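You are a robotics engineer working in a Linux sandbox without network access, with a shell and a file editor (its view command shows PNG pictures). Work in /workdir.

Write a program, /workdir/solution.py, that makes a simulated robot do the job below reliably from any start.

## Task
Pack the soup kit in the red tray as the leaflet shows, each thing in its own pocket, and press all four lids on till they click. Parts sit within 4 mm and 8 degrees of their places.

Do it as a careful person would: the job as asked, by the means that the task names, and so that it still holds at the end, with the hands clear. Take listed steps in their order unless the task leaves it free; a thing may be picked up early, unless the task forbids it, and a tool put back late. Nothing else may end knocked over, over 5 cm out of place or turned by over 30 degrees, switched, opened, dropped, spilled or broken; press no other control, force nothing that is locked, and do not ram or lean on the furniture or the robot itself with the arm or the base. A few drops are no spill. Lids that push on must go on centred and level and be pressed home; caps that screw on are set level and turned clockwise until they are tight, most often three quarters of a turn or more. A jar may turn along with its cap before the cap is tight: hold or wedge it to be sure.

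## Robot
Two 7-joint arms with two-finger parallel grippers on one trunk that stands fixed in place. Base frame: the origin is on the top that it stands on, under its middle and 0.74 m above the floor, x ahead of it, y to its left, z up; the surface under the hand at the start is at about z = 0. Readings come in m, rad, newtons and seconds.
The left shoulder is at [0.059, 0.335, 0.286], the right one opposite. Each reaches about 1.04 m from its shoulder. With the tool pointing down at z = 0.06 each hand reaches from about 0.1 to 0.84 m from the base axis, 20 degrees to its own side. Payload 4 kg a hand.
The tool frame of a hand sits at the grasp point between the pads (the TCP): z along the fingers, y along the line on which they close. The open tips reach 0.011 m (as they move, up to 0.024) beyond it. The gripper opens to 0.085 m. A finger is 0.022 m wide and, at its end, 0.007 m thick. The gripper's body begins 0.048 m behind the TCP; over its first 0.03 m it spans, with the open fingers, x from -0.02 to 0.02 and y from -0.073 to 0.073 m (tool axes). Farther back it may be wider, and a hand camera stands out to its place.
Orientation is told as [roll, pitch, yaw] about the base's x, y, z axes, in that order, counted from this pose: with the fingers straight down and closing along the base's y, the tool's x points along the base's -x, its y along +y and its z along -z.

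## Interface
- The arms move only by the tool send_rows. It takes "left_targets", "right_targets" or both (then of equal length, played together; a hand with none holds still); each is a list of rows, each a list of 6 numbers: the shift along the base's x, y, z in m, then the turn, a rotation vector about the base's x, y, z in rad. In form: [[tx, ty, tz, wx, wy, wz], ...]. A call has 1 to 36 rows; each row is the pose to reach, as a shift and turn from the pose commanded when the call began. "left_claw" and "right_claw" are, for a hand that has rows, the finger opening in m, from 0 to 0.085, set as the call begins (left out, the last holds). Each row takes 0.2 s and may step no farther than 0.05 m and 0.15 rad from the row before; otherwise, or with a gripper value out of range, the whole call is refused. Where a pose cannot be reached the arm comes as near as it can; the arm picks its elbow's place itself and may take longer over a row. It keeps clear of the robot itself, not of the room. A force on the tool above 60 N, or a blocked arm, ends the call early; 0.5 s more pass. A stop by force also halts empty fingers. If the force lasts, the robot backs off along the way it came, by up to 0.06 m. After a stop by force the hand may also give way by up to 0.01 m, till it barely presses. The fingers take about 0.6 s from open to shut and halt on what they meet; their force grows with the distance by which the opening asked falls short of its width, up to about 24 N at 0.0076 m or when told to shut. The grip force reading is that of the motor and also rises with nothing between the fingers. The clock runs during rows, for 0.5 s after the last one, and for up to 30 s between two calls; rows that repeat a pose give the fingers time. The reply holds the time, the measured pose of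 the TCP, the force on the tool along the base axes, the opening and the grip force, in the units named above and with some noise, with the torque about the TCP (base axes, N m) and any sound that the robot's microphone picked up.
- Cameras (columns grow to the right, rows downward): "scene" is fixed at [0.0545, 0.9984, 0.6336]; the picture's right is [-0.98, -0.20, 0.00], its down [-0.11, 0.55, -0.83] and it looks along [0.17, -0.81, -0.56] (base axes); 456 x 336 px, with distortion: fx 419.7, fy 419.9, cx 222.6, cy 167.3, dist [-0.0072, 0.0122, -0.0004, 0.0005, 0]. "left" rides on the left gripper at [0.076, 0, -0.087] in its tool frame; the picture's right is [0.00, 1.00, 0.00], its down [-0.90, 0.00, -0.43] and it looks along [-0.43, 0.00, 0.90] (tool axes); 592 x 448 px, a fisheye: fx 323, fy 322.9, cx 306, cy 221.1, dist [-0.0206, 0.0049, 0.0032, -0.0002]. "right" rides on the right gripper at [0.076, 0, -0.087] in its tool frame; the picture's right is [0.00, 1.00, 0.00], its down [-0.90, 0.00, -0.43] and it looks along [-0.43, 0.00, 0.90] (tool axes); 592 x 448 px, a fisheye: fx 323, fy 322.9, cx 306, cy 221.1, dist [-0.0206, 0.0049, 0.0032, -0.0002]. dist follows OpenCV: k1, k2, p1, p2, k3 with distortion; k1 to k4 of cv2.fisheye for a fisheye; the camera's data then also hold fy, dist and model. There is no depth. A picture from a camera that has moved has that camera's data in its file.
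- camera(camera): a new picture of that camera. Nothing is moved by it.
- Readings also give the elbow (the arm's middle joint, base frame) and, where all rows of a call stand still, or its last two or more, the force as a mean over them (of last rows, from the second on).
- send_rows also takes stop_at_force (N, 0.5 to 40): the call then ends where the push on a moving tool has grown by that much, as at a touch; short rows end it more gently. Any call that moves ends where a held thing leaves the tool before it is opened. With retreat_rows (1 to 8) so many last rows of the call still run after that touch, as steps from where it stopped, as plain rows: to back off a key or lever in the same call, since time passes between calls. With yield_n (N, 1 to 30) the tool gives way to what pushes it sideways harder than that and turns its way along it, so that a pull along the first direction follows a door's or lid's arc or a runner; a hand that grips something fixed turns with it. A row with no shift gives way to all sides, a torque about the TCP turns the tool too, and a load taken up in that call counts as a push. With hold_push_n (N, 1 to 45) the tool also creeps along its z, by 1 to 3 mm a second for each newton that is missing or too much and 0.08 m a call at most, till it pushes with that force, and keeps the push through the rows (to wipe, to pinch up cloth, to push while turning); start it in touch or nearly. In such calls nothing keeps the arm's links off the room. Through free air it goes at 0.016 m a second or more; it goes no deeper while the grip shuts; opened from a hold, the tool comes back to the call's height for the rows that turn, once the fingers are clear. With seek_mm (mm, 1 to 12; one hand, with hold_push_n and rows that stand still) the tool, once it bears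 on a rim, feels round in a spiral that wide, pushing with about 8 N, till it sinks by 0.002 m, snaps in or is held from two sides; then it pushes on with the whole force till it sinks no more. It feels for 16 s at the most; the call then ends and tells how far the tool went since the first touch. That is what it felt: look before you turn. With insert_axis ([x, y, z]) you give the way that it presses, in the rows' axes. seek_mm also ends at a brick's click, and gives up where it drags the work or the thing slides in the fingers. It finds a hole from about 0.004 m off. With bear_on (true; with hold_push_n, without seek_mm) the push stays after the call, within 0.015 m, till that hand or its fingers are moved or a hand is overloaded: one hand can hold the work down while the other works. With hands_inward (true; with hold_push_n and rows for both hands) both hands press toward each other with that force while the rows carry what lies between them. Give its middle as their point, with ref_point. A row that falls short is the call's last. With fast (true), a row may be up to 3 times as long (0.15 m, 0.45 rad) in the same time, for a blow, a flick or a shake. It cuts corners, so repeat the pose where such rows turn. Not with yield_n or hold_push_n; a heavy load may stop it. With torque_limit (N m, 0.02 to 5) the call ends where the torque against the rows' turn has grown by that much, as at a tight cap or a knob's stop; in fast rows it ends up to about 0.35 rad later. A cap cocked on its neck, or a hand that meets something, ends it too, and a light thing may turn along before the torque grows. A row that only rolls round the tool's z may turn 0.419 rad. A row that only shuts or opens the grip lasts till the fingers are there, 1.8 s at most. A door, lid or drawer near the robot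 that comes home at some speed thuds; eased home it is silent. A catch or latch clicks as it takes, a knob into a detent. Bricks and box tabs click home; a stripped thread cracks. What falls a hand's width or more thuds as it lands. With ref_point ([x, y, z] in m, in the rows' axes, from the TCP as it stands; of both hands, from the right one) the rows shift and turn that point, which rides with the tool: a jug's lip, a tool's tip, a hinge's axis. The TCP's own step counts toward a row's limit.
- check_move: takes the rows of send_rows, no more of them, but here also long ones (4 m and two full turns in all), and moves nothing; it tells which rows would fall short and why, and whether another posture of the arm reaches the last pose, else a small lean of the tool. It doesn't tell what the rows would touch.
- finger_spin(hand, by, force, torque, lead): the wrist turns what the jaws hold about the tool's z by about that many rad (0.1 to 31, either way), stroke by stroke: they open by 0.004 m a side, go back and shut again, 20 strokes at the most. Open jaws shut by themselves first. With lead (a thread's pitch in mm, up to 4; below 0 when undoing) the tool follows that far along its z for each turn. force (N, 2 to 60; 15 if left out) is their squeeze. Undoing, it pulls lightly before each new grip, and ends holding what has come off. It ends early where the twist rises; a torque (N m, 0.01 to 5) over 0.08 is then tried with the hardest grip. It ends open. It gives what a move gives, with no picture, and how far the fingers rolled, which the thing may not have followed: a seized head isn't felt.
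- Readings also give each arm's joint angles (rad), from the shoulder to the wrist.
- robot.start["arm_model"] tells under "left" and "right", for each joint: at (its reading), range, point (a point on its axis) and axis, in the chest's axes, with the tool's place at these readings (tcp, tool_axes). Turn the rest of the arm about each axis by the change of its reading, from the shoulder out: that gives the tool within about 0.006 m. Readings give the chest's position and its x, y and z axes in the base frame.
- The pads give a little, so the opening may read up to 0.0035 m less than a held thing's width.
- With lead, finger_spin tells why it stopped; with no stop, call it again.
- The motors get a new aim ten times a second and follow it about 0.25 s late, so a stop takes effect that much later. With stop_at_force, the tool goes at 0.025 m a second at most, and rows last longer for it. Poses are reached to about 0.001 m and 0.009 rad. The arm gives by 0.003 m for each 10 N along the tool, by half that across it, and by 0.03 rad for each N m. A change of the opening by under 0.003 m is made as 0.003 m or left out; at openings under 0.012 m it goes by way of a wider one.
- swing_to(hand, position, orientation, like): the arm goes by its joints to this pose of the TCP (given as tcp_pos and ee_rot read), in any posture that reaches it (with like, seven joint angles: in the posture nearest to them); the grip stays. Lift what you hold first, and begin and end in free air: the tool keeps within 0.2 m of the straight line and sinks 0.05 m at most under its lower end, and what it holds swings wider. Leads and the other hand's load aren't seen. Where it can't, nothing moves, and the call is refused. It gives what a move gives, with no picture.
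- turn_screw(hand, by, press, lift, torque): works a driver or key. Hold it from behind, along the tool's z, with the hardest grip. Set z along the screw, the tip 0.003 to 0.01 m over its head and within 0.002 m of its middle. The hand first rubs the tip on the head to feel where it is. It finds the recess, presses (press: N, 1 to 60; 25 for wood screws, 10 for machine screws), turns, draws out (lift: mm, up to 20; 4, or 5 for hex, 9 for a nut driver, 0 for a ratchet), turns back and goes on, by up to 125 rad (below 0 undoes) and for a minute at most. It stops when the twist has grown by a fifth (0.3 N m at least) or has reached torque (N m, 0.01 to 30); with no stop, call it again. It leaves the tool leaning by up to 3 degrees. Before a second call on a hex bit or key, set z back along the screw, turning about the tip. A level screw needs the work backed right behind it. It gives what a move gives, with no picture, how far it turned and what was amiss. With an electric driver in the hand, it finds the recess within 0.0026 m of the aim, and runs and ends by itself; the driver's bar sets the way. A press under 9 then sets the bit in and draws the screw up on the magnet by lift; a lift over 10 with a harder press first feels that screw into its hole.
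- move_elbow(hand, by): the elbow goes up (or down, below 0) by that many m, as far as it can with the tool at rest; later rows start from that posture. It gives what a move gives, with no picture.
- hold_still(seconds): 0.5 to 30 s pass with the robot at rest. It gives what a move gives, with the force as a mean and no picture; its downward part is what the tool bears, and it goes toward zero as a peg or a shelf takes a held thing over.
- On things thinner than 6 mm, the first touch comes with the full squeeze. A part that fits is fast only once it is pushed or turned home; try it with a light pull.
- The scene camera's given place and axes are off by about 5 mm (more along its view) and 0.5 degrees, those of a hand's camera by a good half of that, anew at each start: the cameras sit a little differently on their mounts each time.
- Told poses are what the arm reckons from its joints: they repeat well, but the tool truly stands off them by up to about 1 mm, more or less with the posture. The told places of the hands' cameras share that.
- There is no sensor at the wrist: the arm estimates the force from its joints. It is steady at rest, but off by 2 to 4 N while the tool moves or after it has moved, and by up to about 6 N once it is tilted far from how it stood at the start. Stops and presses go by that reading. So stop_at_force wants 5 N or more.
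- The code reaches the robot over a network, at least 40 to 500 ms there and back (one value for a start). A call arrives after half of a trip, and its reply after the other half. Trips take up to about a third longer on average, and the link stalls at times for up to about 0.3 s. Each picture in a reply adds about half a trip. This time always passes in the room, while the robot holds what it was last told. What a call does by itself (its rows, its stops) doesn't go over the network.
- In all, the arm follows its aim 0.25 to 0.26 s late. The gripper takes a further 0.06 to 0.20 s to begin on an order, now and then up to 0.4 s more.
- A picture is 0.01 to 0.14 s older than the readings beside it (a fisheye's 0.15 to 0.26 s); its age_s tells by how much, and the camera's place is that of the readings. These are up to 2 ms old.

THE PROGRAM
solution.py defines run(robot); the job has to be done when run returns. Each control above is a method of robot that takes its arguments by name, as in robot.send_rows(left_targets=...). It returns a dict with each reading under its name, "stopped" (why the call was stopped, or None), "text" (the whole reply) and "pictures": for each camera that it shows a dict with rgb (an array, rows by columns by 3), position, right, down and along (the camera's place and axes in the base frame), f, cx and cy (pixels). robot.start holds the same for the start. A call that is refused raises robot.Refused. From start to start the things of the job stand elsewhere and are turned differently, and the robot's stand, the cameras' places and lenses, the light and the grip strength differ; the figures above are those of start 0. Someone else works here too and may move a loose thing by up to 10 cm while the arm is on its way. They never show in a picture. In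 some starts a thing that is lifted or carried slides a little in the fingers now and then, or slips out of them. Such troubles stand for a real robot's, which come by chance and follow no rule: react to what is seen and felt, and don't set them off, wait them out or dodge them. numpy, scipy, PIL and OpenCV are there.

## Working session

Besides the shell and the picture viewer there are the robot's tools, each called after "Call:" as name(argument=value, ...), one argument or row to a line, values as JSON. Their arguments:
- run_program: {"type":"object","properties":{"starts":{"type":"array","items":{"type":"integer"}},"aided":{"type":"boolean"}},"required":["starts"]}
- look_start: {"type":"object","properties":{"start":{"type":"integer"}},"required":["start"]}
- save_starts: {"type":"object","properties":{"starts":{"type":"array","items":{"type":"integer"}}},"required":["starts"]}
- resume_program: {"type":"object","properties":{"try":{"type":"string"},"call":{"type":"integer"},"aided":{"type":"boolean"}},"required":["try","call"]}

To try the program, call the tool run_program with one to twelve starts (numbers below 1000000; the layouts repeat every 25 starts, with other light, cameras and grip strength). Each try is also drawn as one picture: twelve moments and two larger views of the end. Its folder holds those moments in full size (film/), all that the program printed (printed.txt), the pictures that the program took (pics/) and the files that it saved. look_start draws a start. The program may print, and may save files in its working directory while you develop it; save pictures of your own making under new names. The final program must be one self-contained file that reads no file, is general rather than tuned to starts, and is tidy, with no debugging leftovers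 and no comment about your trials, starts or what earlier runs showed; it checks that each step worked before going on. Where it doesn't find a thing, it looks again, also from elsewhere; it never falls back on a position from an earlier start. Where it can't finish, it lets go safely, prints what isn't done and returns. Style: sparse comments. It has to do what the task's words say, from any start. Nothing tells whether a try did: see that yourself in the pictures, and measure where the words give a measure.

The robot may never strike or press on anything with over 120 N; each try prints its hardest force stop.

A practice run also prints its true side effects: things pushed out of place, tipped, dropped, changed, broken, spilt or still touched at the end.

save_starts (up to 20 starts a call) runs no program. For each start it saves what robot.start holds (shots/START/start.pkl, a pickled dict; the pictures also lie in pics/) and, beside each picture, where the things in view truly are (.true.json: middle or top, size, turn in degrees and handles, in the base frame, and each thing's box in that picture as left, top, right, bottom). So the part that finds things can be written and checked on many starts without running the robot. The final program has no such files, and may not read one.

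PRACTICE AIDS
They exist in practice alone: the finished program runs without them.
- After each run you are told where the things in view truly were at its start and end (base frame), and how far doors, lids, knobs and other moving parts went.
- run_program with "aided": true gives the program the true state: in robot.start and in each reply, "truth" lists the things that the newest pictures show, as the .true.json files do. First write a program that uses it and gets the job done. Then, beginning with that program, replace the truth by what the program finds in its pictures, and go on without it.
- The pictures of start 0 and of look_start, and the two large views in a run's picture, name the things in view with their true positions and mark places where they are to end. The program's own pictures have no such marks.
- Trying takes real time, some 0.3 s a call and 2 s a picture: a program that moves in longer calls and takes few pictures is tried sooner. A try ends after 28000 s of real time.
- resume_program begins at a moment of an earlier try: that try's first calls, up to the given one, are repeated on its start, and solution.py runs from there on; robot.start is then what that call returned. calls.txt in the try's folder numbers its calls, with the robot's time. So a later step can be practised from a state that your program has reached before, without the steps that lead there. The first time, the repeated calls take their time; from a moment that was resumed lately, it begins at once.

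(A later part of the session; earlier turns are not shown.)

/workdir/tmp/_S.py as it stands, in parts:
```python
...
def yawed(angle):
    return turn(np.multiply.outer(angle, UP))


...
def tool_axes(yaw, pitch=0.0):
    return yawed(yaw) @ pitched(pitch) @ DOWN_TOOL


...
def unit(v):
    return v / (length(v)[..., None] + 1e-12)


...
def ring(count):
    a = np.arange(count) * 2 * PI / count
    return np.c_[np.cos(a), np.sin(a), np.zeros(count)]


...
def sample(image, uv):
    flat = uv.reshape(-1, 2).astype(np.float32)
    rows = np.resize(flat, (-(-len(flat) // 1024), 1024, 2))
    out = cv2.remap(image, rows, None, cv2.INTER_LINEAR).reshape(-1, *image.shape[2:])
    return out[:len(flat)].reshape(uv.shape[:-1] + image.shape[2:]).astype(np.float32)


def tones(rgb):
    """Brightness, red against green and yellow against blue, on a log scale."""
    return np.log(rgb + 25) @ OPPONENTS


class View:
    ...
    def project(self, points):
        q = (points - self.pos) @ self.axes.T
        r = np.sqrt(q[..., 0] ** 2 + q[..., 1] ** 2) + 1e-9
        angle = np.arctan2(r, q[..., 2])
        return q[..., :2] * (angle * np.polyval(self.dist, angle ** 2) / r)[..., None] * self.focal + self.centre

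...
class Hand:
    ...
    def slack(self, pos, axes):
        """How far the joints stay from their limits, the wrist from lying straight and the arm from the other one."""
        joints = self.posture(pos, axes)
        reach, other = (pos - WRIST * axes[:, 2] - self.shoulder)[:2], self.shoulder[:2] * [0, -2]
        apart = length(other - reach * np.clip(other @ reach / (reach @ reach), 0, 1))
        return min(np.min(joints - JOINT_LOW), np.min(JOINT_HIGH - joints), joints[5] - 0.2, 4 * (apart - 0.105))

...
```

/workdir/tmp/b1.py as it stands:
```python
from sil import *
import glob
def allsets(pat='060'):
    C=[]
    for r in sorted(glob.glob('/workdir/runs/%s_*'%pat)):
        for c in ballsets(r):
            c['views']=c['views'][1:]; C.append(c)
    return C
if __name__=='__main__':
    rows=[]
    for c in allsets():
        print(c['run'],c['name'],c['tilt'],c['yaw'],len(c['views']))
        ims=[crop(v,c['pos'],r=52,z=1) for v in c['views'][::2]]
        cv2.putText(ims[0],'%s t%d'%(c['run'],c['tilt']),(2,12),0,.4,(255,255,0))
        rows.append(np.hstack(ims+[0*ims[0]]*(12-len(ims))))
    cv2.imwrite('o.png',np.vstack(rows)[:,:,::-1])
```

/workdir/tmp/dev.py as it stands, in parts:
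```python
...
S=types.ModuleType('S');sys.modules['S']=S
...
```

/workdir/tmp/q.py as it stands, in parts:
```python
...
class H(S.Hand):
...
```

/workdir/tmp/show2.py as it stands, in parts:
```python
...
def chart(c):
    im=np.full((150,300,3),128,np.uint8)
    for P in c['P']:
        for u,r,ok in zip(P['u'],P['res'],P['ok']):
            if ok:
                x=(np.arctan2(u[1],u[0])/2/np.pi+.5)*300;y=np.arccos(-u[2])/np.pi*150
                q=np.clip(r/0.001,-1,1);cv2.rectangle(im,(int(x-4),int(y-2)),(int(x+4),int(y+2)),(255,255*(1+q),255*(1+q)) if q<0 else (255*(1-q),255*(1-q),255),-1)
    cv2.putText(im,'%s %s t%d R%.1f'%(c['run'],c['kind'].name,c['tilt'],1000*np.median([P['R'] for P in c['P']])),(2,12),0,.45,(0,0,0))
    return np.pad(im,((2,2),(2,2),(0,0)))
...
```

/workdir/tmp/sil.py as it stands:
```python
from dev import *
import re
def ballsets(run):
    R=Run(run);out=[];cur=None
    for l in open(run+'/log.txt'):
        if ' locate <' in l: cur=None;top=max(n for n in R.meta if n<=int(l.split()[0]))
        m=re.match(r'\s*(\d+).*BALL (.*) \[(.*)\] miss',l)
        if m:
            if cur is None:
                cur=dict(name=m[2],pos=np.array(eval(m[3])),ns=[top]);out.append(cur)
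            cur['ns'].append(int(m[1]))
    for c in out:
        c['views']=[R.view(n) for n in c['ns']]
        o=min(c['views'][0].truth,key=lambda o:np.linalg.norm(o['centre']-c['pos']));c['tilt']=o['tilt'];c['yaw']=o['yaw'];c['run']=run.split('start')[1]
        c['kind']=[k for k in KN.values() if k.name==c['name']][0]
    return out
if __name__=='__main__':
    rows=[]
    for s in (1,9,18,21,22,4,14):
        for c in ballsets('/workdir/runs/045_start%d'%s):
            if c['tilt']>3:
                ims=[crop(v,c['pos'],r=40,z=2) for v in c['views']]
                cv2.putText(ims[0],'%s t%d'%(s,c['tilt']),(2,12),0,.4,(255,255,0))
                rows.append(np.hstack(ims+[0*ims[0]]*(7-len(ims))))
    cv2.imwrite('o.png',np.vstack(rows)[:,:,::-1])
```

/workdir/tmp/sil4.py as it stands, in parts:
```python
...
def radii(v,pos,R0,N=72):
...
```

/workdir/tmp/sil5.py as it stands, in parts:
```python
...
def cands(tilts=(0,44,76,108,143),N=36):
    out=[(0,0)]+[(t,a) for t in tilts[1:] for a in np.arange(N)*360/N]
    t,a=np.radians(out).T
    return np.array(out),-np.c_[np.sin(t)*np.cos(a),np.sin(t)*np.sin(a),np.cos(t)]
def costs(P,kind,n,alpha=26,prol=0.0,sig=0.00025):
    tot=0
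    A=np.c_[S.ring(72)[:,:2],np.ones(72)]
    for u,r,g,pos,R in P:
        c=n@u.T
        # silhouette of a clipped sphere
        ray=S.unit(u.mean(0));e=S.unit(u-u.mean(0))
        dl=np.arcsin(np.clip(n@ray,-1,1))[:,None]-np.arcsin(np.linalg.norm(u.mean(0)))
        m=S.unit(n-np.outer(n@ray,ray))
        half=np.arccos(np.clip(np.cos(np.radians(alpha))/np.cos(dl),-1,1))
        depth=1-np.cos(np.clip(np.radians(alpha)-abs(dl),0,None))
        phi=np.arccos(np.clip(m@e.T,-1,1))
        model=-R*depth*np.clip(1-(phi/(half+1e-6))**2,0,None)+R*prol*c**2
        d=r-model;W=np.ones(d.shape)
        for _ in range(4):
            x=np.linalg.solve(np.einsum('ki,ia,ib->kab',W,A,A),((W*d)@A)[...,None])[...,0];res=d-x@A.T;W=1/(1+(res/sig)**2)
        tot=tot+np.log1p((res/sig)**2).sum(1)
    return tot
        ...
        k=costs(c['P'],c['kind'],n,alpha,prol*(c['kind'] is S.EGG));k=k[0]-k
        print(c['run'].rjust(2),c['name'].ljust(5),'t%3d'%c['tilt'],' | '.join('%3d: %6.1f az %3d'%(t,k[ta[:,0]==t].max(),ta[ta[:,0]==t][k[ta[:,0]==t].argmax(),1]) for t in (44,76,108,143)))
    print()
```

View /workdir/tmp/o.png

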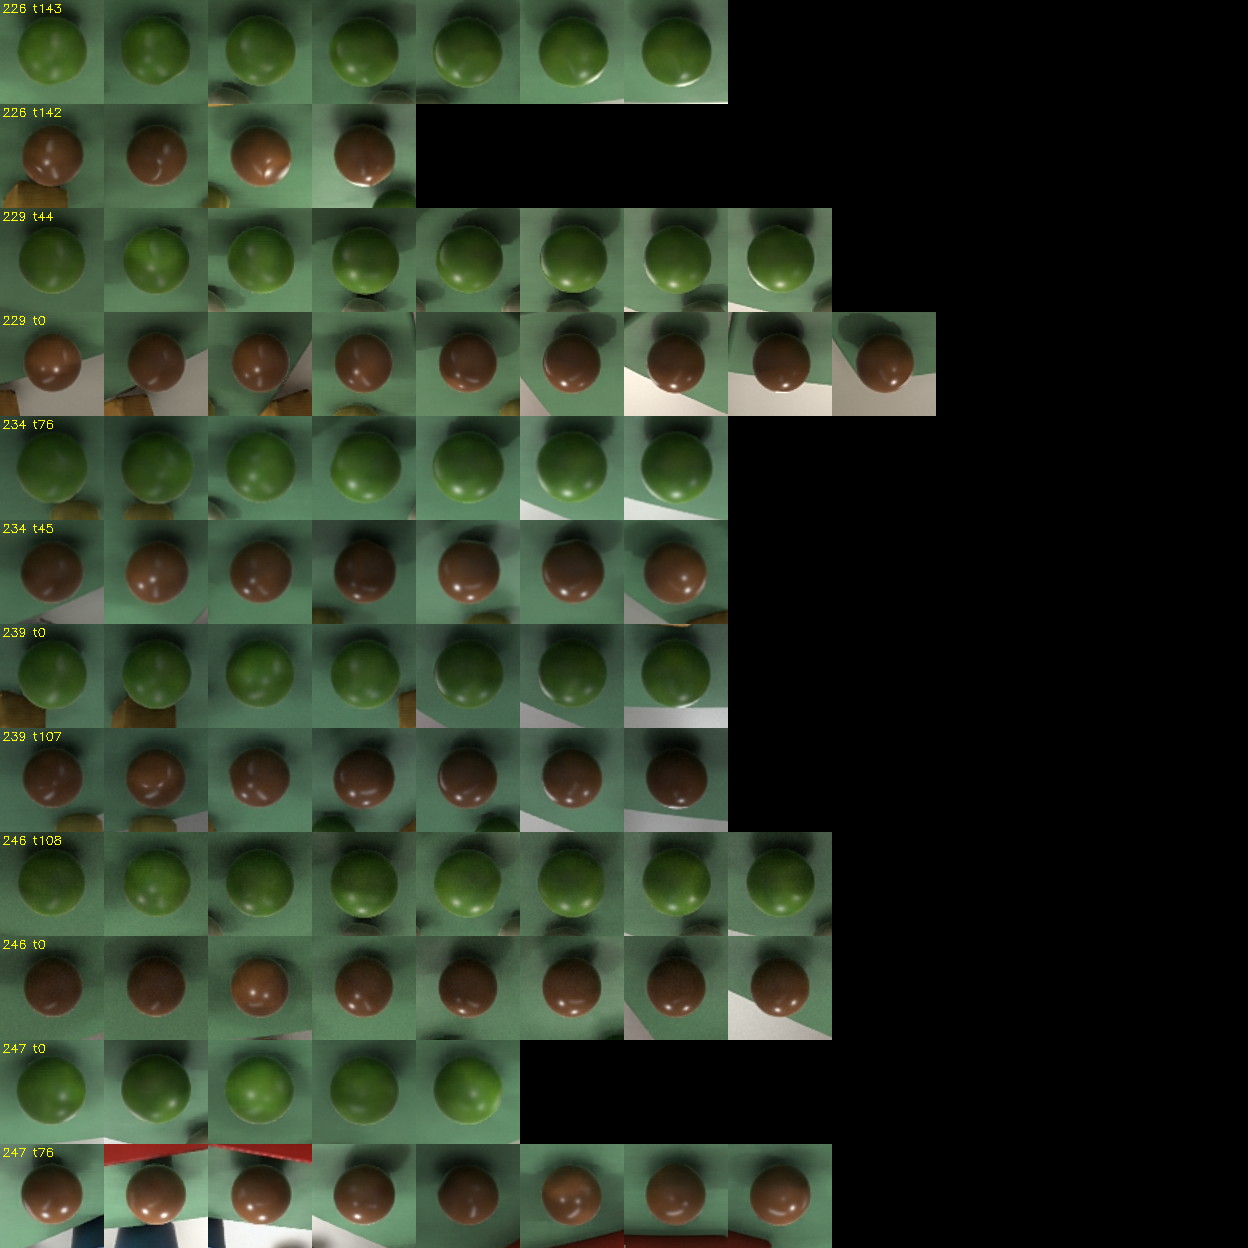

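```bash
cd /workdir/tmp; cat > b2.py <<'E'
from b1 import *
from sil5 import *
C=allsets()
for c in C: c['P']=[radii(v,c['pos'],c['kind'].half[0]) for v in c['views']]
ta,n=cands()
for alpha,prol in ((24,0.0),(26,0.035),(30,0.045)):
    for c in C:
        k=costs(c['P'],c['kind'],n,alpha,prol*(c['kind'] is S.EGG));k=k[0]-k
        print(c['run'].rjust(2),c['name'].ljust(5),'t%3d'%c['tilt'],len(c['P']),' | '.join('%3d: %6.1f az %3d'%(t,k[ta[:,0]==t].max(),ta[ta[:,0]==t][k[ta[:,0]==t].argmax(),1]) for t in (44,76,108,143)))
    print()
# residual maps
rows=[]
for c in C:
    im=np.full((180,360,3),128,np.uint8)
    for u,r,g,pos,R in c['P']:
        az=np.degrees(np.arctan2(u[:,1],u[:,0]))%360;po=np.degrees(np.arccos(u[:,2]))
        for a,p,x in zip(az,po,r):
            x=np.clip(x/0.001,-1,1); col=(255,int(255*(1+x)),int(255*(1+x))) if x<0 else (int(255*(1-x)),int(255*(1-x)),255)
            cv2.circle(im,(int(a),int(p)),3,col,-1)
    cv2.putText(im,'%s %s t%d'%(c['run'],c['name'],c['tilt']),(2,12),0,.45,(0,0,0)); rows.append(np.pad(im,((2,2),(2,2),(0,0))))
cv2.imwrite('o.png',np.vstack([np.hstack(rows[i:i+3]) for i in range(0,12,3)])[:,:,::-1])
E
python3 b2.py
```

```text
226 lime  t143 14  44:    0.8 az 350 |  76:  -11.3 az  30 | 108:   34.3 az 230 | 143:   42.3 az 130
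226 egg   t142 8  44:    4.7 az 330 |  76:    0.9 az  50 | 108:    1.4 az 130 | 143:   12.2 az 320
229 lime  t 44 15  44:   51.0 az  90 |  76:  -15.2 az  30 | 108:   27.4 az 230 | 143:   -2.8 az 240
229 egg   t  0 18  44:  -42.5 az  50 |  76:   -2.0 az 320 | 108:   13.6 az 330 | 143:  -37.7 az 240
234 lime  t 76 14  44:    0.5 az  20 |  76:    9.8 az 280 | 108:   30.5 az 230 | 143:   14.1 az 240
234 egg   t 45 14  44:   15.2 az 180 |  76:   10.9 az 310 | 108:    7.3 az 140 | 143:   18.7 az 170
239 lime  t  0 14  44:  -12.5 az  20 |  76:    0.2 az 120 | 108:    1.7 az 230 | 143:    4.8 az 250
239 egg   t107 14  44:   21.0 az  70 |  76:   -0.4 az 300 | 108:    4.7 az 240 | 143:   20.4 az 240
246 lime  t108 15  44:   -3.0 az  10 |  76:  -16.9 az  40 | 108:   26.2 az  80 | 143:   -7.2 az 180
246 egg   t  0 16  44:  -10.4 az  60 |  76:   -6.7 az  20 | 108:    5.3 az 200 | 143:  -11.9 az 240
247 lime  t  0 10  44:    1.2 az 280 |  76:    0.0 az 240 | 108:    1.4 az 320 | 143:    5.1 az 310
247 egg   t 76 15  44:   15.2 az  80 |  76:    2.4 az 350 | 108:   -0.0 az 160 | 143:    1.1 az 280

226 lime  t143 14  44:    0.6 az 350 |  76:  -17.5 az  30 | 108:   43.7 az 230 | 143:   42.2 az 130
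226 egg   t142 8  44:  122.1 az 190 |  76:   86.3 az 220 | 108:   89.9 az  40 | 143:  123.5 az   0
229 lime  t 44 15  44:   58.8 az  90 |  76:  -23.5 az  30 | 108:   33.3 az 230 | 143:   -8.7 az 240
229 egg   t  0 18  44: -149.6 az 240 |  76: -172.8 az 290 | 108: -162.0 az 100 | 143: -106.9 az 130
234 lime  t 76 14  44:   -0.2 az  20 |  76:   12.5 az 280 | 108:   37.4 az 230 | 143:    8.7 az 240
234 egg   t 45 14  44:  281.5 az 180 |  76:  148.9 az 220 | 108:  187.7 az  30 | 143:  140.7 az   0
239 lime  t  0 14  44:  -21.8 az  20 |  76:    0.5 az 120 | 108:    3.9 az 230 | 143:   -0.1 az 250
239 egg   t107 14  44:  121.3 az 180 |  76:  245.2 az 160 | 108:  276.2 az 340 | 143:   85.4 az 310
246 lime  t108 15  44:   -5.4 az  10 |  76:  -23.9 az  40 | 108:   34.3 az  80 | 143:  -12.7 az 180
246 egg   t  0 16  44: -200.7 az 320 |  76: -245.7 az 200 | 108: -218.0 az  30 | 143: -167.1 az 240
247 lime  t  0 10  44:    1.1 az 280 |  76:   -0.0 az 240 | 108:   -0.5 az 320 | 143:    0.7 az  40
247 egg   t 76 15  44:  122.4 az  50 |  76:  257.5 az   0 | 108:  235.4 az 180 | 143:   92.9 az 190

226 lime  t143 14  44:   -2.6 az 350 |  76:  -35.7 az  30 | 108:   53.9 az 230 | 143:   15.5 az 140
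226 egg   t142 8  44:  145.5 az 190 |  76:  107.6 az 220 | 108:  109.8 az  70 | 143:  141.6 az   0
229 lime  t 44 15  44:   63.6 az  80 |  76:  -44.5 az  40 | 108:   36.1 az 230 | 143:  -28.2 az 230
229 egg   t  0 18  44: -193.9 az 240 |  76: -187.7 az 290 | 108: -174.1 az 100 | 143: -129.2 az 140
234 lime  t 76 14  44:   -5.7 az  20 |  76:   11.2 az 280 | 108:   37.8 az 230 | 143:   -6.0 az 230
234 egg   t 45 14  44:  337.6 az 180 |  76:  176.9 az 210 | 108:  228.3 az  30 | 143:  145.7 az 350
239 lime  t  0 14  44:  -47.3 az  30 |  76:    0.2 az 120 | 108:    0.6 az 230 | 143:  -20.8 az 260
239 egg   t107 14  44:  136.2 az 190 |  76:  298.2 az 160 | 108:  346.3 az 340 | 143:   98.8 az 300
246 lime  t108 15  44:  -14.7 az  10 |  76:  -41.0 az  80 | 108:   40.9 az  80 | 143:  -33.9 az 180
246 egg   t  0 16  44: -241.8 az  70 |  76: -283.4 az 200 | 108: -252.0 az  50 | 143: -185.1 az 240
247 lime  t  0 10  44:    1.0 az 270 |  76:   -0.6 az 240 | 108:   -8.2 az 320 | 143:    1.0 az  50
247 egg   t 76 15  44:  145.3 az  50 |  76:  324.9 az   0 | 108:  297.2 az 180 | 143:   97.9 az 190
```

View /workdir/tmp/o.png

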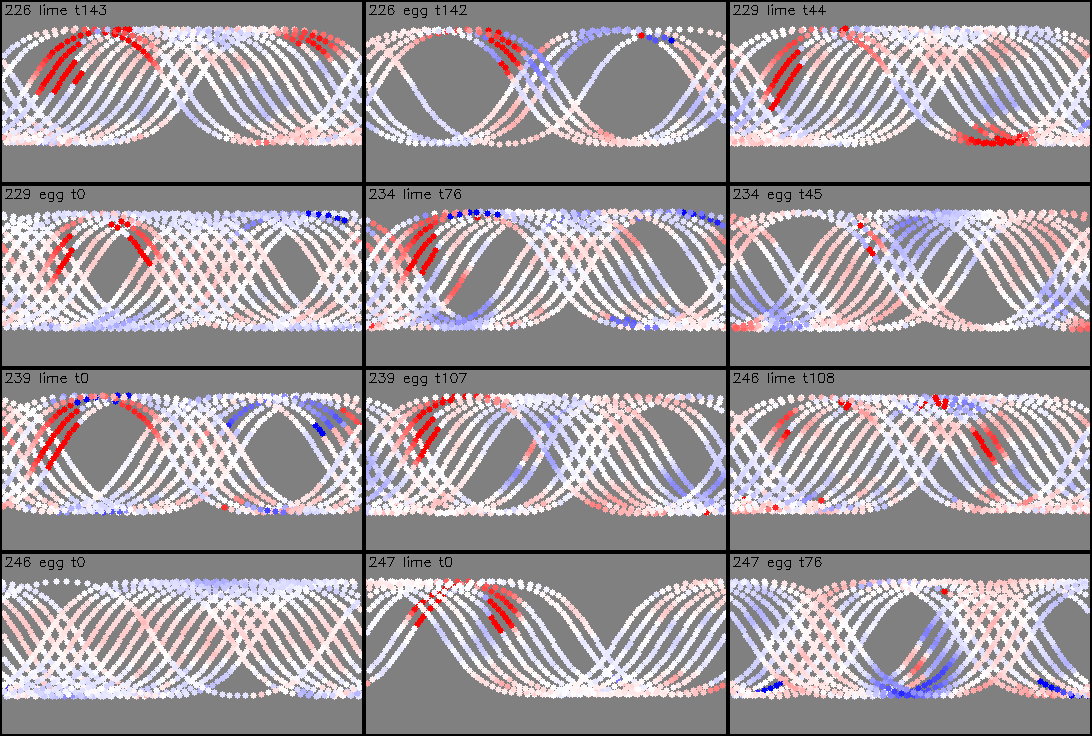

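```bash
cd /workdir/tmp; cat > b3.py <<'E'
from b1 import *
from sil4 import radii
import sys
C=allsets()
def strip(v,pos,R0,N=180):
    pos=radii(v,pos,R0)[3]
    ray=S.unit(pos-v.pos);a=S.unit(np.cross(ray,S.UP));b=np.cross(ray,a)
    u=S.ring(N)[:,:1]*a+S.ring(N)[:,1:2]*b
    s=R0/np.linalg.norm(pos-v.pos);u=u*np.sqrt(1-s*s)-ray*s
    r=R0+np.arange(-0.003,0.003,0.0001)
    return S.sample(v.rgb,v.project(pos+r[:,None,None]*u[None]))
cols=[]
for k in map(int,sys.argv[1:]):
    c=C[k]; ims=[np.pad(cv2.resize(strip(v,c['pos'],c['kind'].half[0]),(310,60)),((1,1),(2,2),(0,0))) for v in c['views']][:16]
    ims+=[0*ims[0]]*(16-len(ims)); cols.append(np.vstack(ims))
cv2.imwrite('o.png',u8(np.hstack(cols)*1.4)[:,:,::-1])
E
python3 b3.py 0 2 4 8
```

```text
(no output)
```

View /workdir/tmp/o.png

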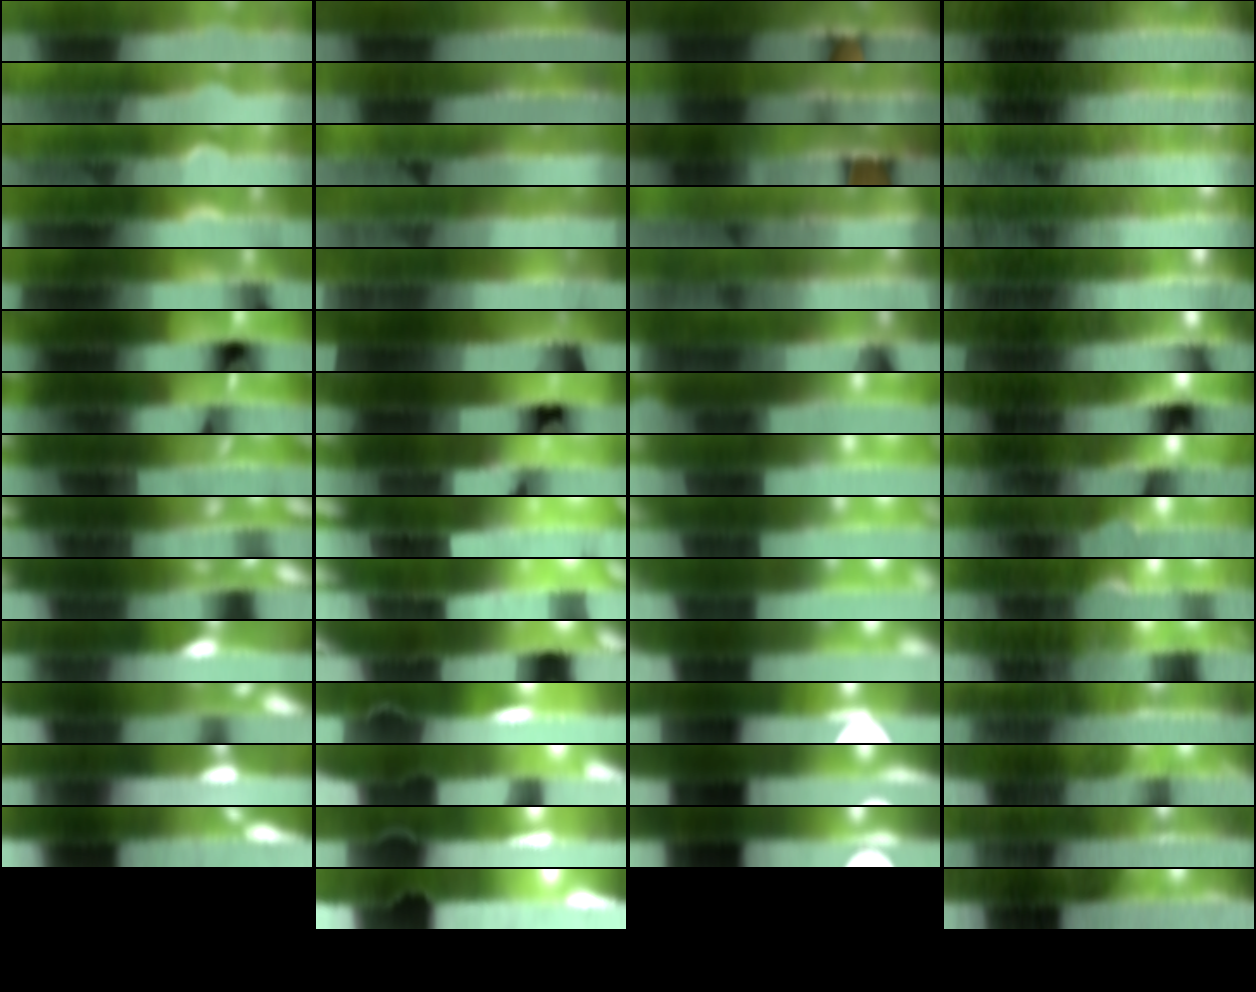

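```bash
cd /workdir/tmp; cat q.py | head -30; cat > b4.py <<'E'
from q import *
for name in ('left','right'):
  h=H(name)
  for pitch in (-0.3,-0.38):
    print(name,pitch)
    ys=np.arange(-0.3,0.53,0.05); print('    ',' '.join('%3d'%(y*100) for y in ys))
    for x in np.arange(0.2,0.52,0.04):
        print('%.2f'%x,' '.join('%3d'%sum(h.slack(np.array([x,y,0.023])-0.016*a[:,2],a)>0.04 for a in S.yawed(S.SPINS)@S.tool_axes(0,pitch)) for y in ys))
E
python3 b4.py
```

```text
from dev import *
import pickle
def load_world(f):
    d=pickle.load(open(f,'rb'));w=S.World.__new__(S.World)
    K={k.name:k for k in list(KN.values())+[S.HANDLE]}
    w.loose=[S.Thing(K[n],p,a) for n,p,a in d['loose']];w.strays=[];w.packed=set(d['packed']);w.set_tray(d['tray']);w.mat=d['mat'];w.cloth=d['cloth'];w.leaflet=S.Thing(S.LEAFLET,*d['leaf'])
    return w
class H(S.Hand):
    def __init__(s,n,pos=None,axes=None,opening=0.04):
        s.name=n;s.side=1 if n=='left' else -1;s.shoulder=S.SHOULDER*[1,s.side,1]
        s.pos,s.axes=S.PARKED[n] if pos is None else (np.array(pos),np.array(axes));s.opening=opening
if __name__=='__main__':
    w=load_world('/workdir/runs/045_start9/world84.pkl');R=Run('/workdir/runs/045_start9');m=R.meta[115]
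    h=H('left',m['pos'],m['axes'],m['opening'])
    print(w.leaflet.pos,w.leaflet.axes)
    egg=w.of(S.EGG)[0]
    pose=S.plan_look(w,h,egg.pos,S.unit(S.UP+1.15*S.ring(6)[0]),h.axes,S.NOTHING)
    route=S.plan_route(w,h,*pose,S.NOTHING)
    a=(h.pos,h.axes)
    for b in route:
        print('stop',b[0],'slant',np.degrees(S.slant(b[1])),'z',b[1][:,2])
        for p,ax in zip(*h.way(a,b,0.035)):
            body=p+S.BODY@ax.T
            print('   ',p,ax[:,2],'room %.3f'%w.to_fixtures(body).min(),'cost %.1f'%S.pose_cost(w,h,p,ax,S.fingers(0.035)),h.posture(p,ax))
        a=b
left -0.3
     -30 -25 -20 -15 -10  -5   0   4   9  14  19  24  29  34  39  44  49
0.20  12  16  20  21  20  19  18  17  13  10   7   0   0   0   0   6  10
0.24  13  20  24  22  20  19  19  18  16  13  10   8   5   5   7   9  12
0.28  16  24  24  23  21  19  19  18  17  15  13  11  10  10  11  13  14
0.32  16  24  24  23  21  20  20  19  19  18  15  14  14  13  13  15  17
0.36  13  18  23  23  22  20  20  19  18  19  18  17  16  16  17  18  19
0.40  12  16  23  24  24  22  21  20  19  19  18  19  18  18  19  19  19
0.44  10  14  20  24  24  23  22  20  19  19  19  19  19  19  19  19  20
0.48   9  13  16  22  23  23  24  22  21  20  19  20  19  19  20  19  20
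left -0.38
     -30 -25 -20 -15 -10  -5   0   4   9  14  19  24  29  34  39  44  49
0.20  11  16  16  19  20  19  18  17  14  12   9   5   0   0   5   8  11
0.24  11  18  20  20  20  20  19  17  16  13  11   9   8   8   9  11  13
0.28  13  20  22  21  20  21  19  18  17  15  13  12  12  11  11  13  14
0.32  14  19  23  21  21  20  20  19  18  17  15  14  14  14  13  15  16
0.36  14  16  23  21  21  20  20  19  18  17  17  17  16  16  16  17  17
0.40  12  14  18  22  22  21  21  20  19  19  18  17  18  17  17  18  18
0.44  10  13  17  24  22  21  20  20  20  20  19  19  18  18  18  19  20
0.48   9  12  16  19  23  22  21  20  21  20  20  20  19  19  20  20  20
right -0.3
     -30 -25 -20 -15 -10  -5   0   4   9  14  19  24  29  34  39  44  49
0.20   0   0   7  10  13  17  18  19  20  21  20  16  12   7   5   3   0
0.24   5   8  10  13  16  18  19  19  20  22  24  20  13   8   6   3   0
0.28  10  11  13  15  17  18  19  19  21  23  24  24  16  12   8   4   0
0.32  14  14  15  18  19  19  20  20  21  23  24  24  16  12   7   2   0
0.36  16  17  18  19  18  19  20  20  22  23  23  18  13  10   6   0   0
0.40  18  19  18  19  19  20  21  22  24  24  23  16  12   8   4   0   0
0.44  19  19  19  19  19  20  22  23  24  24  20  14  10   6   2   0   0
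0.48  19  20  19  20  21  22  24  23  23  22  16  13   9   5   0   0   0
right -0.38
     -30 -25 -20 -15 -10  -5   0   4   9  14  19  24  29  34  39  44  49
0.20   0   5   9  12  14  17  18  19  20  19  16  16  11   8   5   4   1
0.24   8   9  11  13  16  17  19  20  20  20  20  18  11   8   6   4   1
0.28  12  12  13  15  17  18  19  21  20  21  22  20  13   9   6   5   0
0.32  14  14  15  17  18  19  20  20  21  21  23  19  14  12   8   4   0
0.36  16  17  17  17  18  19  20  20  21  21  23  16  14  10   8   4   0
0.40  18  17  18  19  19  20  21  21  22  22  18  14  12   9   5   2   0
0.44  18  19  19  20  20  20  20  21  22  24  17  13  10   8   4   0   0
0.48  19  20  20  20  21  20  21  22  23  19  16  12   9   6   2   0   0
```

```bash
cd /workdir/tmp; cat > b5.py <<'E'
from b1 import *
import pickle,os,sys
from sil5 import cands
N=72
A=np.c_[S.ring(N)[:,:2],np.ones(N)]
def rim(v,pos,R0,mode):
    for it in range(3):
        ray=S.unit(pos-v.pos);a=S.unit(np.cross(ray,S.UP));b=np.cross(ray,a)
        u=A[:,:1]*a+A[:,1:2]*b
        s=R0/np.linalg.norm(pos-v.pos);u=u*np.sqrt(1-s*s)-ray*s
        r=R0+np.arange(-0.003,0.0026,0.0001)
        rgb=S.sample(v.rgb,v.project(pos+r[None,:,None]*u[:,None]))
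        rgb=(np.roll(rgb,1,0)+2*rgb+np.roll(rgb,-1,0))/4
        if mode==0: t=np.sqrt(rgb)@S.OPPONENTS*[1,2.5,2.5]
        if mode==1: t=np.sqrt(rgb)@S.OPPONENTS*[0,2.5,2.5]
        if mode==2: t=rgb@S.OPPONENTS*[0,1,1]
        if mode==3: t=S.tones(rgb)*[0,1,1]
        if mode==4: t=S.tones(rgb)*[.4,1,1]
        g=np.linalg.norm(t[:,6:]-t[:,:-6],axis=2)
        k=g.argmax(1)
        w=np.clip(g-g.max(1,keepdims=True)*0.6,0,None)*(abs(np.arange(g.shape[1])-k[:,None])<10)
        rr=w@r[3:-3]/w.sum(1)
        low=rgb.min(2)
        glare=low[:,10:38].max(1)>low[:,42:].mean(1)*1.05+5
        ok=~(glare|np.roll(glare,1)|np.roll(glare,-1))
        W=ok*1.
        for _ in range(10):
            x=np.linalg.lstsq(A*W[:,None],rr*W,rcond=None)[0];W=ok/np.sqrt(1+((rr-A@x)/0.0002)**2)
        pos=pos+x[0]*a+x[1]*b
    return u,rr-A@x,ok,pos,x[2]
def maps(C):
    rows=[]
    for c in C:
        im=np.full((180,360,3),128,np.uint8)
        for u,r,g,pos,R in c['P']:
            az=np.degrees(np.arctan2(u[:,1],u[:,0]))%360;po=np.degrees(np.arccos(u[:,2]))
            for a,p,x in zip(az[g],po[g],r[g]):
                x=np.clip(x/0.001,-1,1); col=(255,int(255*(1+x)),int(255*(1+x))) if x<0 else (int(255*(1-x)),int(255*(1-x)),255)
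                cv2.circle(im,(int(a),int(p)),3,col,-1)
        cv2.putText(im,'%s %s t%d'%(c['run'],c['name'],c['tilt']),(2,12),0,.45,(0,0,0)); rows.append(np.pad(im,((2,2),(2,2),(0,0))))
    rows+=[0*rows[0]]*(-len(rows)%3)
    cv2.imwrite('o.png',np.vstack([np.hstack(rows[i:i+3]) for i in range(0,len(rows),3)])[:,:,::-1])
if __name__=='__main__':
    C=allsets()
    for mode in (0,1,2,4,3):
        for c in C: c['P']=[rim(v,c['pos'],c['kind'].half[0],mode) for v in c['views']]
        print(mode,' '.join('%s%d:%.2f/%.1f%%/%d'%(c['name'][0],c['tilt'],1000*1.48*np.median(abs(r:=np.concatenate([p[1][p[2]] for p in c['P']]))),100*np.mean(abs(r)>.0005),100*np.mean([p[2] for p in c['P']])) for c in sorted(C,key=lambda c:c['name'])))
    maps(C)
E
python3 b5.py
```

```text
0 e142:0.12/0.0%/66 e0:0.12/2.5%/88 e45:0.16/0.4%/78 e107:0.11/0.8%/75 e0:0.11/0.1%/81 e76:0.13/2.1%/74 l143:0.11/2.9%/77 l44:0.10/1.4%/77 l76:0.11/2.1%/85 l0:0.09/2.9%/83 l108:0.11/2.3%/79 l0:0.08/1.2%/82
1 e142:0.12/0.3%/66 e0:0.14/2.9%/89 e45:0.18/0.3%/78 e107:0.13/0.9%/75 e0:0.13/0.3%/80 e76:0.14/3.5%/74 l143:0.11/3.0%/77 l44:0.08/2.3%/76 l76:0.13/2.8%/85 l0:0.12/3.1%/83 l108:0.10/1.9%/79 l0:0.08/1.0%/81
2 e142:0.12/0.3%/65 e0:0.11/1.6%/89 e45:0.16/0.8%/78 e107:0.13/1.3%/75 e0:0.11/0.8%/80 e76:0.15/2.7%/75 l143:0.09/1.8%/79 l44:0.07/0.8%/78 l76:0.12/1.3%/85 l0:0.12/2.4%/83 l108:0.09/3.6%/80 l0:0.08/1.2%/82
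4 e142:0.12/0.0%/66 e0:0.13/2.9%/89 e45:0.17/0.9%/78 e107:0.12/1.3%/75 e0:0.13/0.2%/83 e76:0.13/3.7%/74 l143:0.11/2.6%/77 l44:0.10/2.3%/77 l76:0.12/2.1%/84 l0:0.10/2.6%/83 l108:0.12/2.2%/80 l0:0.08/1.3%/82
3 e142:0.11/1.0%/66 e0:0.15/3.3%/89 e45:0.18/1.1%/79 e107:0.13/1.2%/76 e0:0.15/0.4%/82 e76:0.15/4.3%/75 l143:0.11/2.5%/78 l44:0.09/2.6%/77 l76:0.14/2.9%/84 l0:0.11/3.0%/83 l108:0.11/1.7%/79 l0:0.07/1.3%/82
```

View /workdir/tmp/o.png

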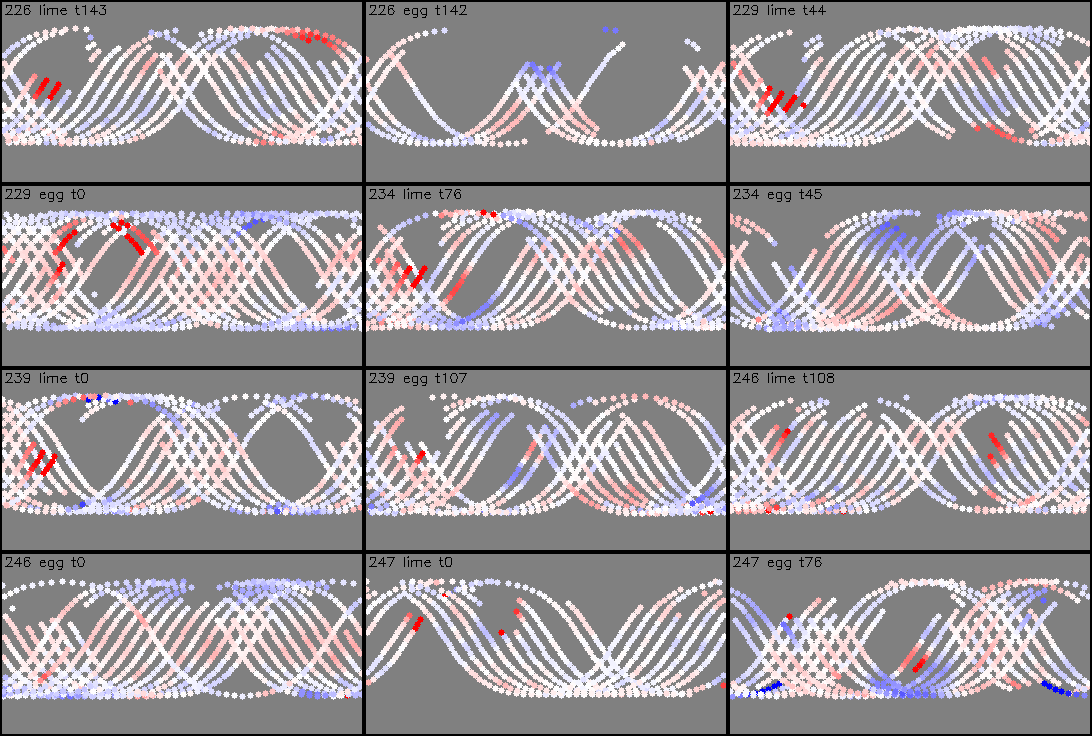

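```bash
cd /workdir/tmp; cat > b6.py <<'E'
from b1 import *
from b5 import maps,A,N
from sil5 import cands
from scipy.ndimage import maximum_filter
def rim(v,pos,R0,mode,lev,dil):
    for it in range(3):
        ray=S.unit(pos-v.pos);a=S.unit(np.cross(ray,S.UP));b=np.cross(ray,a)
        u=A[:,:1]*a+A[:,1:2]*b
        s=R0/np.linalg.norm(pos-v.pos);u=u*np.sqrt(1-s*s)-ray*s
        r=R0+np.arange(-0.003,0.0026,0.0001)
        rgb=S.sample(v.rgb,v.project(pos+r[None,:,None]*u[:,None]))
        rgb=(np.roll(rgb,1,0)+2*rgb+np.roll(rgb,-1,0))/4
        if mode==0: t=np.sqrt(rgb)@S.OPPONENTS*[1,2.5,2.5]
        if mode==2: t=rgb@S.OPPONENTS*[0,1,1]
        if mode==5: t=rgb@S.OPPONENTS*[.25,1,1]
        if mode==6: t=rgb@S.OPPONENTS; t=t[...,2:] if R0>0.0125 else t[...,1:2]
        g=np.linalg.norm(t[:,6:]-t[:,:-6],axis=2)
        k=g.argmax(1)
        w=np.clip(g-g.max(1,keepdims=True)*0.6,0,None)*(abs(np.arange(g.shape[1])-k[:,None])<10)
        rr=w@r[3:-3]/w.sum(1)
        low=rgb.min(2)
        ok=~maximum_filter(low[:,10:35].max(1)>lev*np.percentile(low[:,-1],75),dil,mode='wrap')
        W=ok*1.
        for _ in range(10):
            x=np.linalg.lstsq(A*W[:,None],rr*W,rcond=None)[0];W=ok/np.sqrt(1+((rr-A@x)/0.0002)**2)
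        pos=pos+x[0]*a+x[1]*b
    return u,rr-A@x,ok,pos,x[2]
def costs(P,n,alpha=25,prol=0.0,sig=0.00025,per=False):
    tot=[]
    for u,r,ok,pos,R in P:
        c=n@u.T
        ray=S.unit(u.mean(0));e=S.unit(u-u.mean(0))
        dl=np.arcsin(np.clip(n@ray,-1,1))[:,None]-np.arcsin(np.linalg.norm(u.mean(0)))
        m=S.unit(n-np.outer(n@ray,ray))
        half=np.arccos(np.clip(np.cos(np.radians(alpha))/np.cos(dl),-1,1))
        depth=1-np.cos(np.clip(np.radians(alpha)-abs(dl),0,None))
        phi=np.arccos(np.clip(m@e.T,-1,1))
        model=-R*depth*np.clip(1-(phi/(half+1e-6))**2,0,None)+R*prol*c**2
        d=r-model;W=ok*np.ones(d.shape)
        for _ in range(4):
            x=np.linalg.solve(np.einsum('ki,ia,ib->kab',W,A,A),((W*d)@A)[...,None])[...,0];res=d-x@A.T;W=ok/(1+(res/sig)**2)
        tot.append(np.log1p((res/sig)**2)@ok)
    return np.array(tot) if per else sum(tot)
def report(C,alpha=25,prol=0.04,sig=0.00025):
    ta,n=cands(N=72)
    for c in C:
        k=costs(c['P'],n,alpha,prol*(c['kind'] is S.EGG),sig);k=k[0]-k
        b=k.argmax();far=n@n[b]<0.85
        print(c['run'].rjust(2),c['name'].ljust(5),'t%3d'%c['tilt'],'%2d'%len(c['P']),' | '.join('%3d: %6.1f az %3d'%(t,k[ta[:,0]==t].max(),ta[ta[:,0]==t][k[ta[:,0]==t].argmax(),1]) for t in (44,76,108,143)),' best %3d margin %.0f'%(ta[b,0],k[b]-k[far].max()))
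if __name__=='__main__':
    C=sorted(allsets(),key=lambda c:c['name'])
    for mode,lev,dil in ((0,1.3,11),(5,1.3,11),(6,1.3,11),(2,1.3,11)):
        for c in C: c['P']=[rim(v,c['pos'],c['kind'].half[0],mode,lev,dil) for v in c['views']]
        print(mode,lev,dil);report(C)
    maps(C)
E
python3 b6.py
```

```text
0 1.3 11
226 egg   t142  8  44:  111.8 az 190 |  76:   68.4 az 225 | 108:   74.4 az  65 | 143:  113.9 az  10  best 143 margin 2
229 egg   t  0 18  44: -121.3 az 250 |  76: -178.3 az 290 | 108: -167.0 az 120 | 143:  -76.8 az 130  best   0 margin 77
234 egg   t 45 14  44:  257.2 az 185 |  76:  149.3 az 205 | 108:  176.4 az  30 | 143:  191.8 az   5  best  44 margin 65
239 egg   t107 14  44:  104.3 az 175 |  76:  225.8 az 155 | 108:  256.2 az 345 | 143:  107.1 az 335  best 108 margin 30
246 egg   t  0 16  44: -124.6 az 320 |  76: -163.3 az 290 | 108: -159.7 az 140 | 143: -117.6 az 160  best   0 margin 118
247 egg   t 76 15  44:  127.0 az  25 |  76:  280.3 az   5 | 108:  251.0 az 180 | 143:  115.2 az 190  best  76 margin 29
226 lime  t143 14  44:    1.3 az 350 |  76:  -14.6 az  30 | 108:    0.3 az 220 | 143:   48.5 az 135  best 143 margin 46
229 lime  t 44 15  44:   58.8 az  85 |  76:  -17.3 az  35 | 108:   -0.1 az 230 | 143:    1.7 az 195  best  44 margin 57
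234 lime  t 76 14  44:    1.7 az  15 |  76:   14.1 az 275 | 108:   10.2 az 215 | 143:    6.3 az 200  best  76 margin 4
239 lime  t  0 14  44:  -18.5 az  20 |  76:    0.4 az 120 | 108:    0.0 az 265 | 143:   -2.9 az 245  best  76 margin 0
246 lime  t108 15  44:   -3.2 az   5 |  76:  -18.2 az  35 | 108:   30.5 az  75 | 143:  -10.0 az 185  best 108 margin 31
247 lime  t  0 10  44:    2.1 az 285 |  76:    0.0 az 240 | 108:   -2.6 az  60 | 143:    0.6 az  40  best  44 margin 1
5 1.3 11
226 egg   t142  8  44:  152.9 az 185 |  76:  130.5 az 210 | 108:  140.9 az  30 | 143:  141.0 az   0  best  44 margin 12
229 egg   t  0 18  44:  -56.2 az 255 |  76:  -93.3 az 285 | 108:  -81.5 az  90 | 143:  -23.9 az 130  best   0 margin 24
234 egg   t 45 14  44:  292.3 az 185 |  76:  203.5 az 200 | 108:  224.6 az  30 | 143:  197.4 az   5  best  44 margin 68
239 egg   t107 14  44:  145.5 az 145 |  76:  260.1 az 160 | 108:  286.7 az 345 | 143:  127.7 az 335  best 108 margin 27
246 egg   t  0 16  44:  -64.4 az 320 |  76: -101.3 az 290 | 108: -104.1 az 125 | 143:  -71.4 az 235  best   0 margin 64
247 egg   t 76 15  44:  167.1 az  45 |  76:  335.0 az   5 | 108:  301.7 az 180 | 143:  144.2 az 185  best  76 margin 33
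226 lime  t143 14  44:    1.8 az 350 |  76:   -2.4 az  35 | 108:   -0.0 az 230 | 143:   49.3 az 135  best 143 margin 48
229 lime  t 44 15  44:   50.8 az  85 |  76:  -12.9 az  30 | 108:    1.0 az 225 | 143:   -4.5 az 245  best  44 margin 50
234 lime  t 76 14  44:   -0.6 az  20 |  76:   19.0 az 275 | 108:    1.0 az 320 | 143:   -0.2 az 240  best  76 margin 17
239 lime  t  0 14  44:  -16.7 az  20 |  76:    2.1 az 130 | 108:    0.4 az 255 | 143:   -2.8 az 250  best  76 margin 2
246 lime  t108 15  44:   -0.7 az   5 |  76:   -8.5 az  35 | 108:   25.1 az  80 | 143:  -21.6 az 185  best 108 margin 25
247 lime  t  0 10  44:    0.4 az 205 |  76:    0.6 az 230 | 108:   -2.2 az  60 | 143:    0.3 az  45  best  76 margin 0
6 1.3 11
226 egg   t142  8  44:  149.5 az 180 |  76:  148.7 az 205 | 108:  151.7 az  25 | 143:  134.2 az 355  best 108 margin 2
229 egg   t  0 18  44:   33.3 az 250 |  76:   -5.9 az 320 | 108:    6.6 az 135 | 143:   15.4 az 125  best  44 margin 18
234 egg   t 45 14  44:  287.7 az 180 |  76:  257.5 az 200 | 108:  271.3 az  25 | 143:  186.9 az   0  best  44 margin 16
239 egg   t107 14  44:  170.9 az 135 |  76:  287.5 az 160 | 108:  314.1 az 345 | 143:  143.7 az 345  best 108 margin 27
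246 egg   t  0 16  44:  -23.4 az  80 |  76:  -41.3 az 295 | 108:  -43.0 az 125 | 143:  -17.7 az 245  best   0 margin 18
247 egg   t 76 15  44:  186.5 az  45 |  76:  346.4 az   5 | 108:  315.7 az 180 | 143:  160.3 az 180  best  76 margin 31
226 lime  t143 14  44:    1.2 az 350 |  76:   -7.0 az  35 | 108:    1.6 az 220 | 143:   50.6 az 135  best 143 margin 49
229 lime  t 44 15  44:   56.1 az  85 |  76:  -15.0 az  35 | 108:    1.4 az 220 | 143:   -5.7 az 245  best  44 margin 55
234 lime  t 76 14  44:    2.0 az  25 |  76:   17.8 az 275 | 108:    3.7 az 195 | 143:   -0.1 az 245  best  76 margin 14
239 lime  t  0 14  44:   -9.3 az  20 |  76:    2.3 az 130 | 108:    0.1 az 260 | 143:   -4.8 az 250  best  76 margin 2
246 lime  t108 15  44:   -2.9 az   5 |  76:  -15.1 az  35 | 108:   27.1 az  80 | 143:  -15.4 az 185  best 108 margin 27
247 lime  t  0 10  44:    5.3 az 320 |  76:    0.0 az 235 | 108:   -2.1 az  60 | 143:    0.6 az  40  best  44 margin 4
2 1.3 11
226 egg   t142  8  44:  153.3 az 185 |  76:  135.1 az 210 | 108:  143.6 az  30 | 143:  141.9 az   0  best  44 margin 10
229 egg   t  0 18  44:  -65.8 az 250 |  76:  -93.3 az 310 | 108:  -87.1 az 120 | 143:  -39.0 az 130  best   0 margin 39
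234 egg   t 45 14  44:  294.5 az 185 |  76:  210.3 az 200 | 108:  229.4 az  30 | 143:  200.2 az   5  best  44 margin 65
239 egg   t107 14  44:  138.7 az 145 |  76:  258.4 az 160 | 108:  285.2 az 345 | 143:  135.5 az 340  best 108 margin 27
246 egg   t  0 16  44:  -69.0 az 320 |  76:  -99.1 az 290 | 108: -105.7 az 125 | 143:  -64.2 az 240  best   0 margin 64
247 egg   t 76 15  44:  161.2 az  45 |  76:  329.6 az   5 | 108:  294.5 az 180 | 143:  140.0 az 185  best  76 margin 35
226 lime  t143 14  44:    0.9 az 355 |  76:    3.2 az  35 | 108:    0.2 az 230 | 143:   51.3 az 135  best 143 margin 48
229 lime  t 44 15  44:   56.6 az  85 |  76:   -9.3 az  30 | 108:    1.2 az 225 | 143:   -5.2 az 245  best  44 margin 55
234 lime  t 76 14  44:   -1.7 az  20 |  76:   17.7 az 275 | 108:    0.6 az 315 | 143:   -0.2 az 240  best  76 margin 10
239 lime  t  0 14  44:  -21.7 az  15 |  76:    5.4 az  55 | 108:    1.1 az 255 | 143:   -3.0 az 250  best  76 margin 1
246 lime  t108 15  44:   -0.9 az   5 |  76:   -9.0 az  35 | 108:   24.2 az  80 | 143:  -22.4 az 185  best 108 margin 24
247 lime  t  0 10  44:    0.2 az 210 |  76:    1.4 az 225 | 108:   -1.9 az  60 | 143:    0.4 az  40  best  76 margin 1
```

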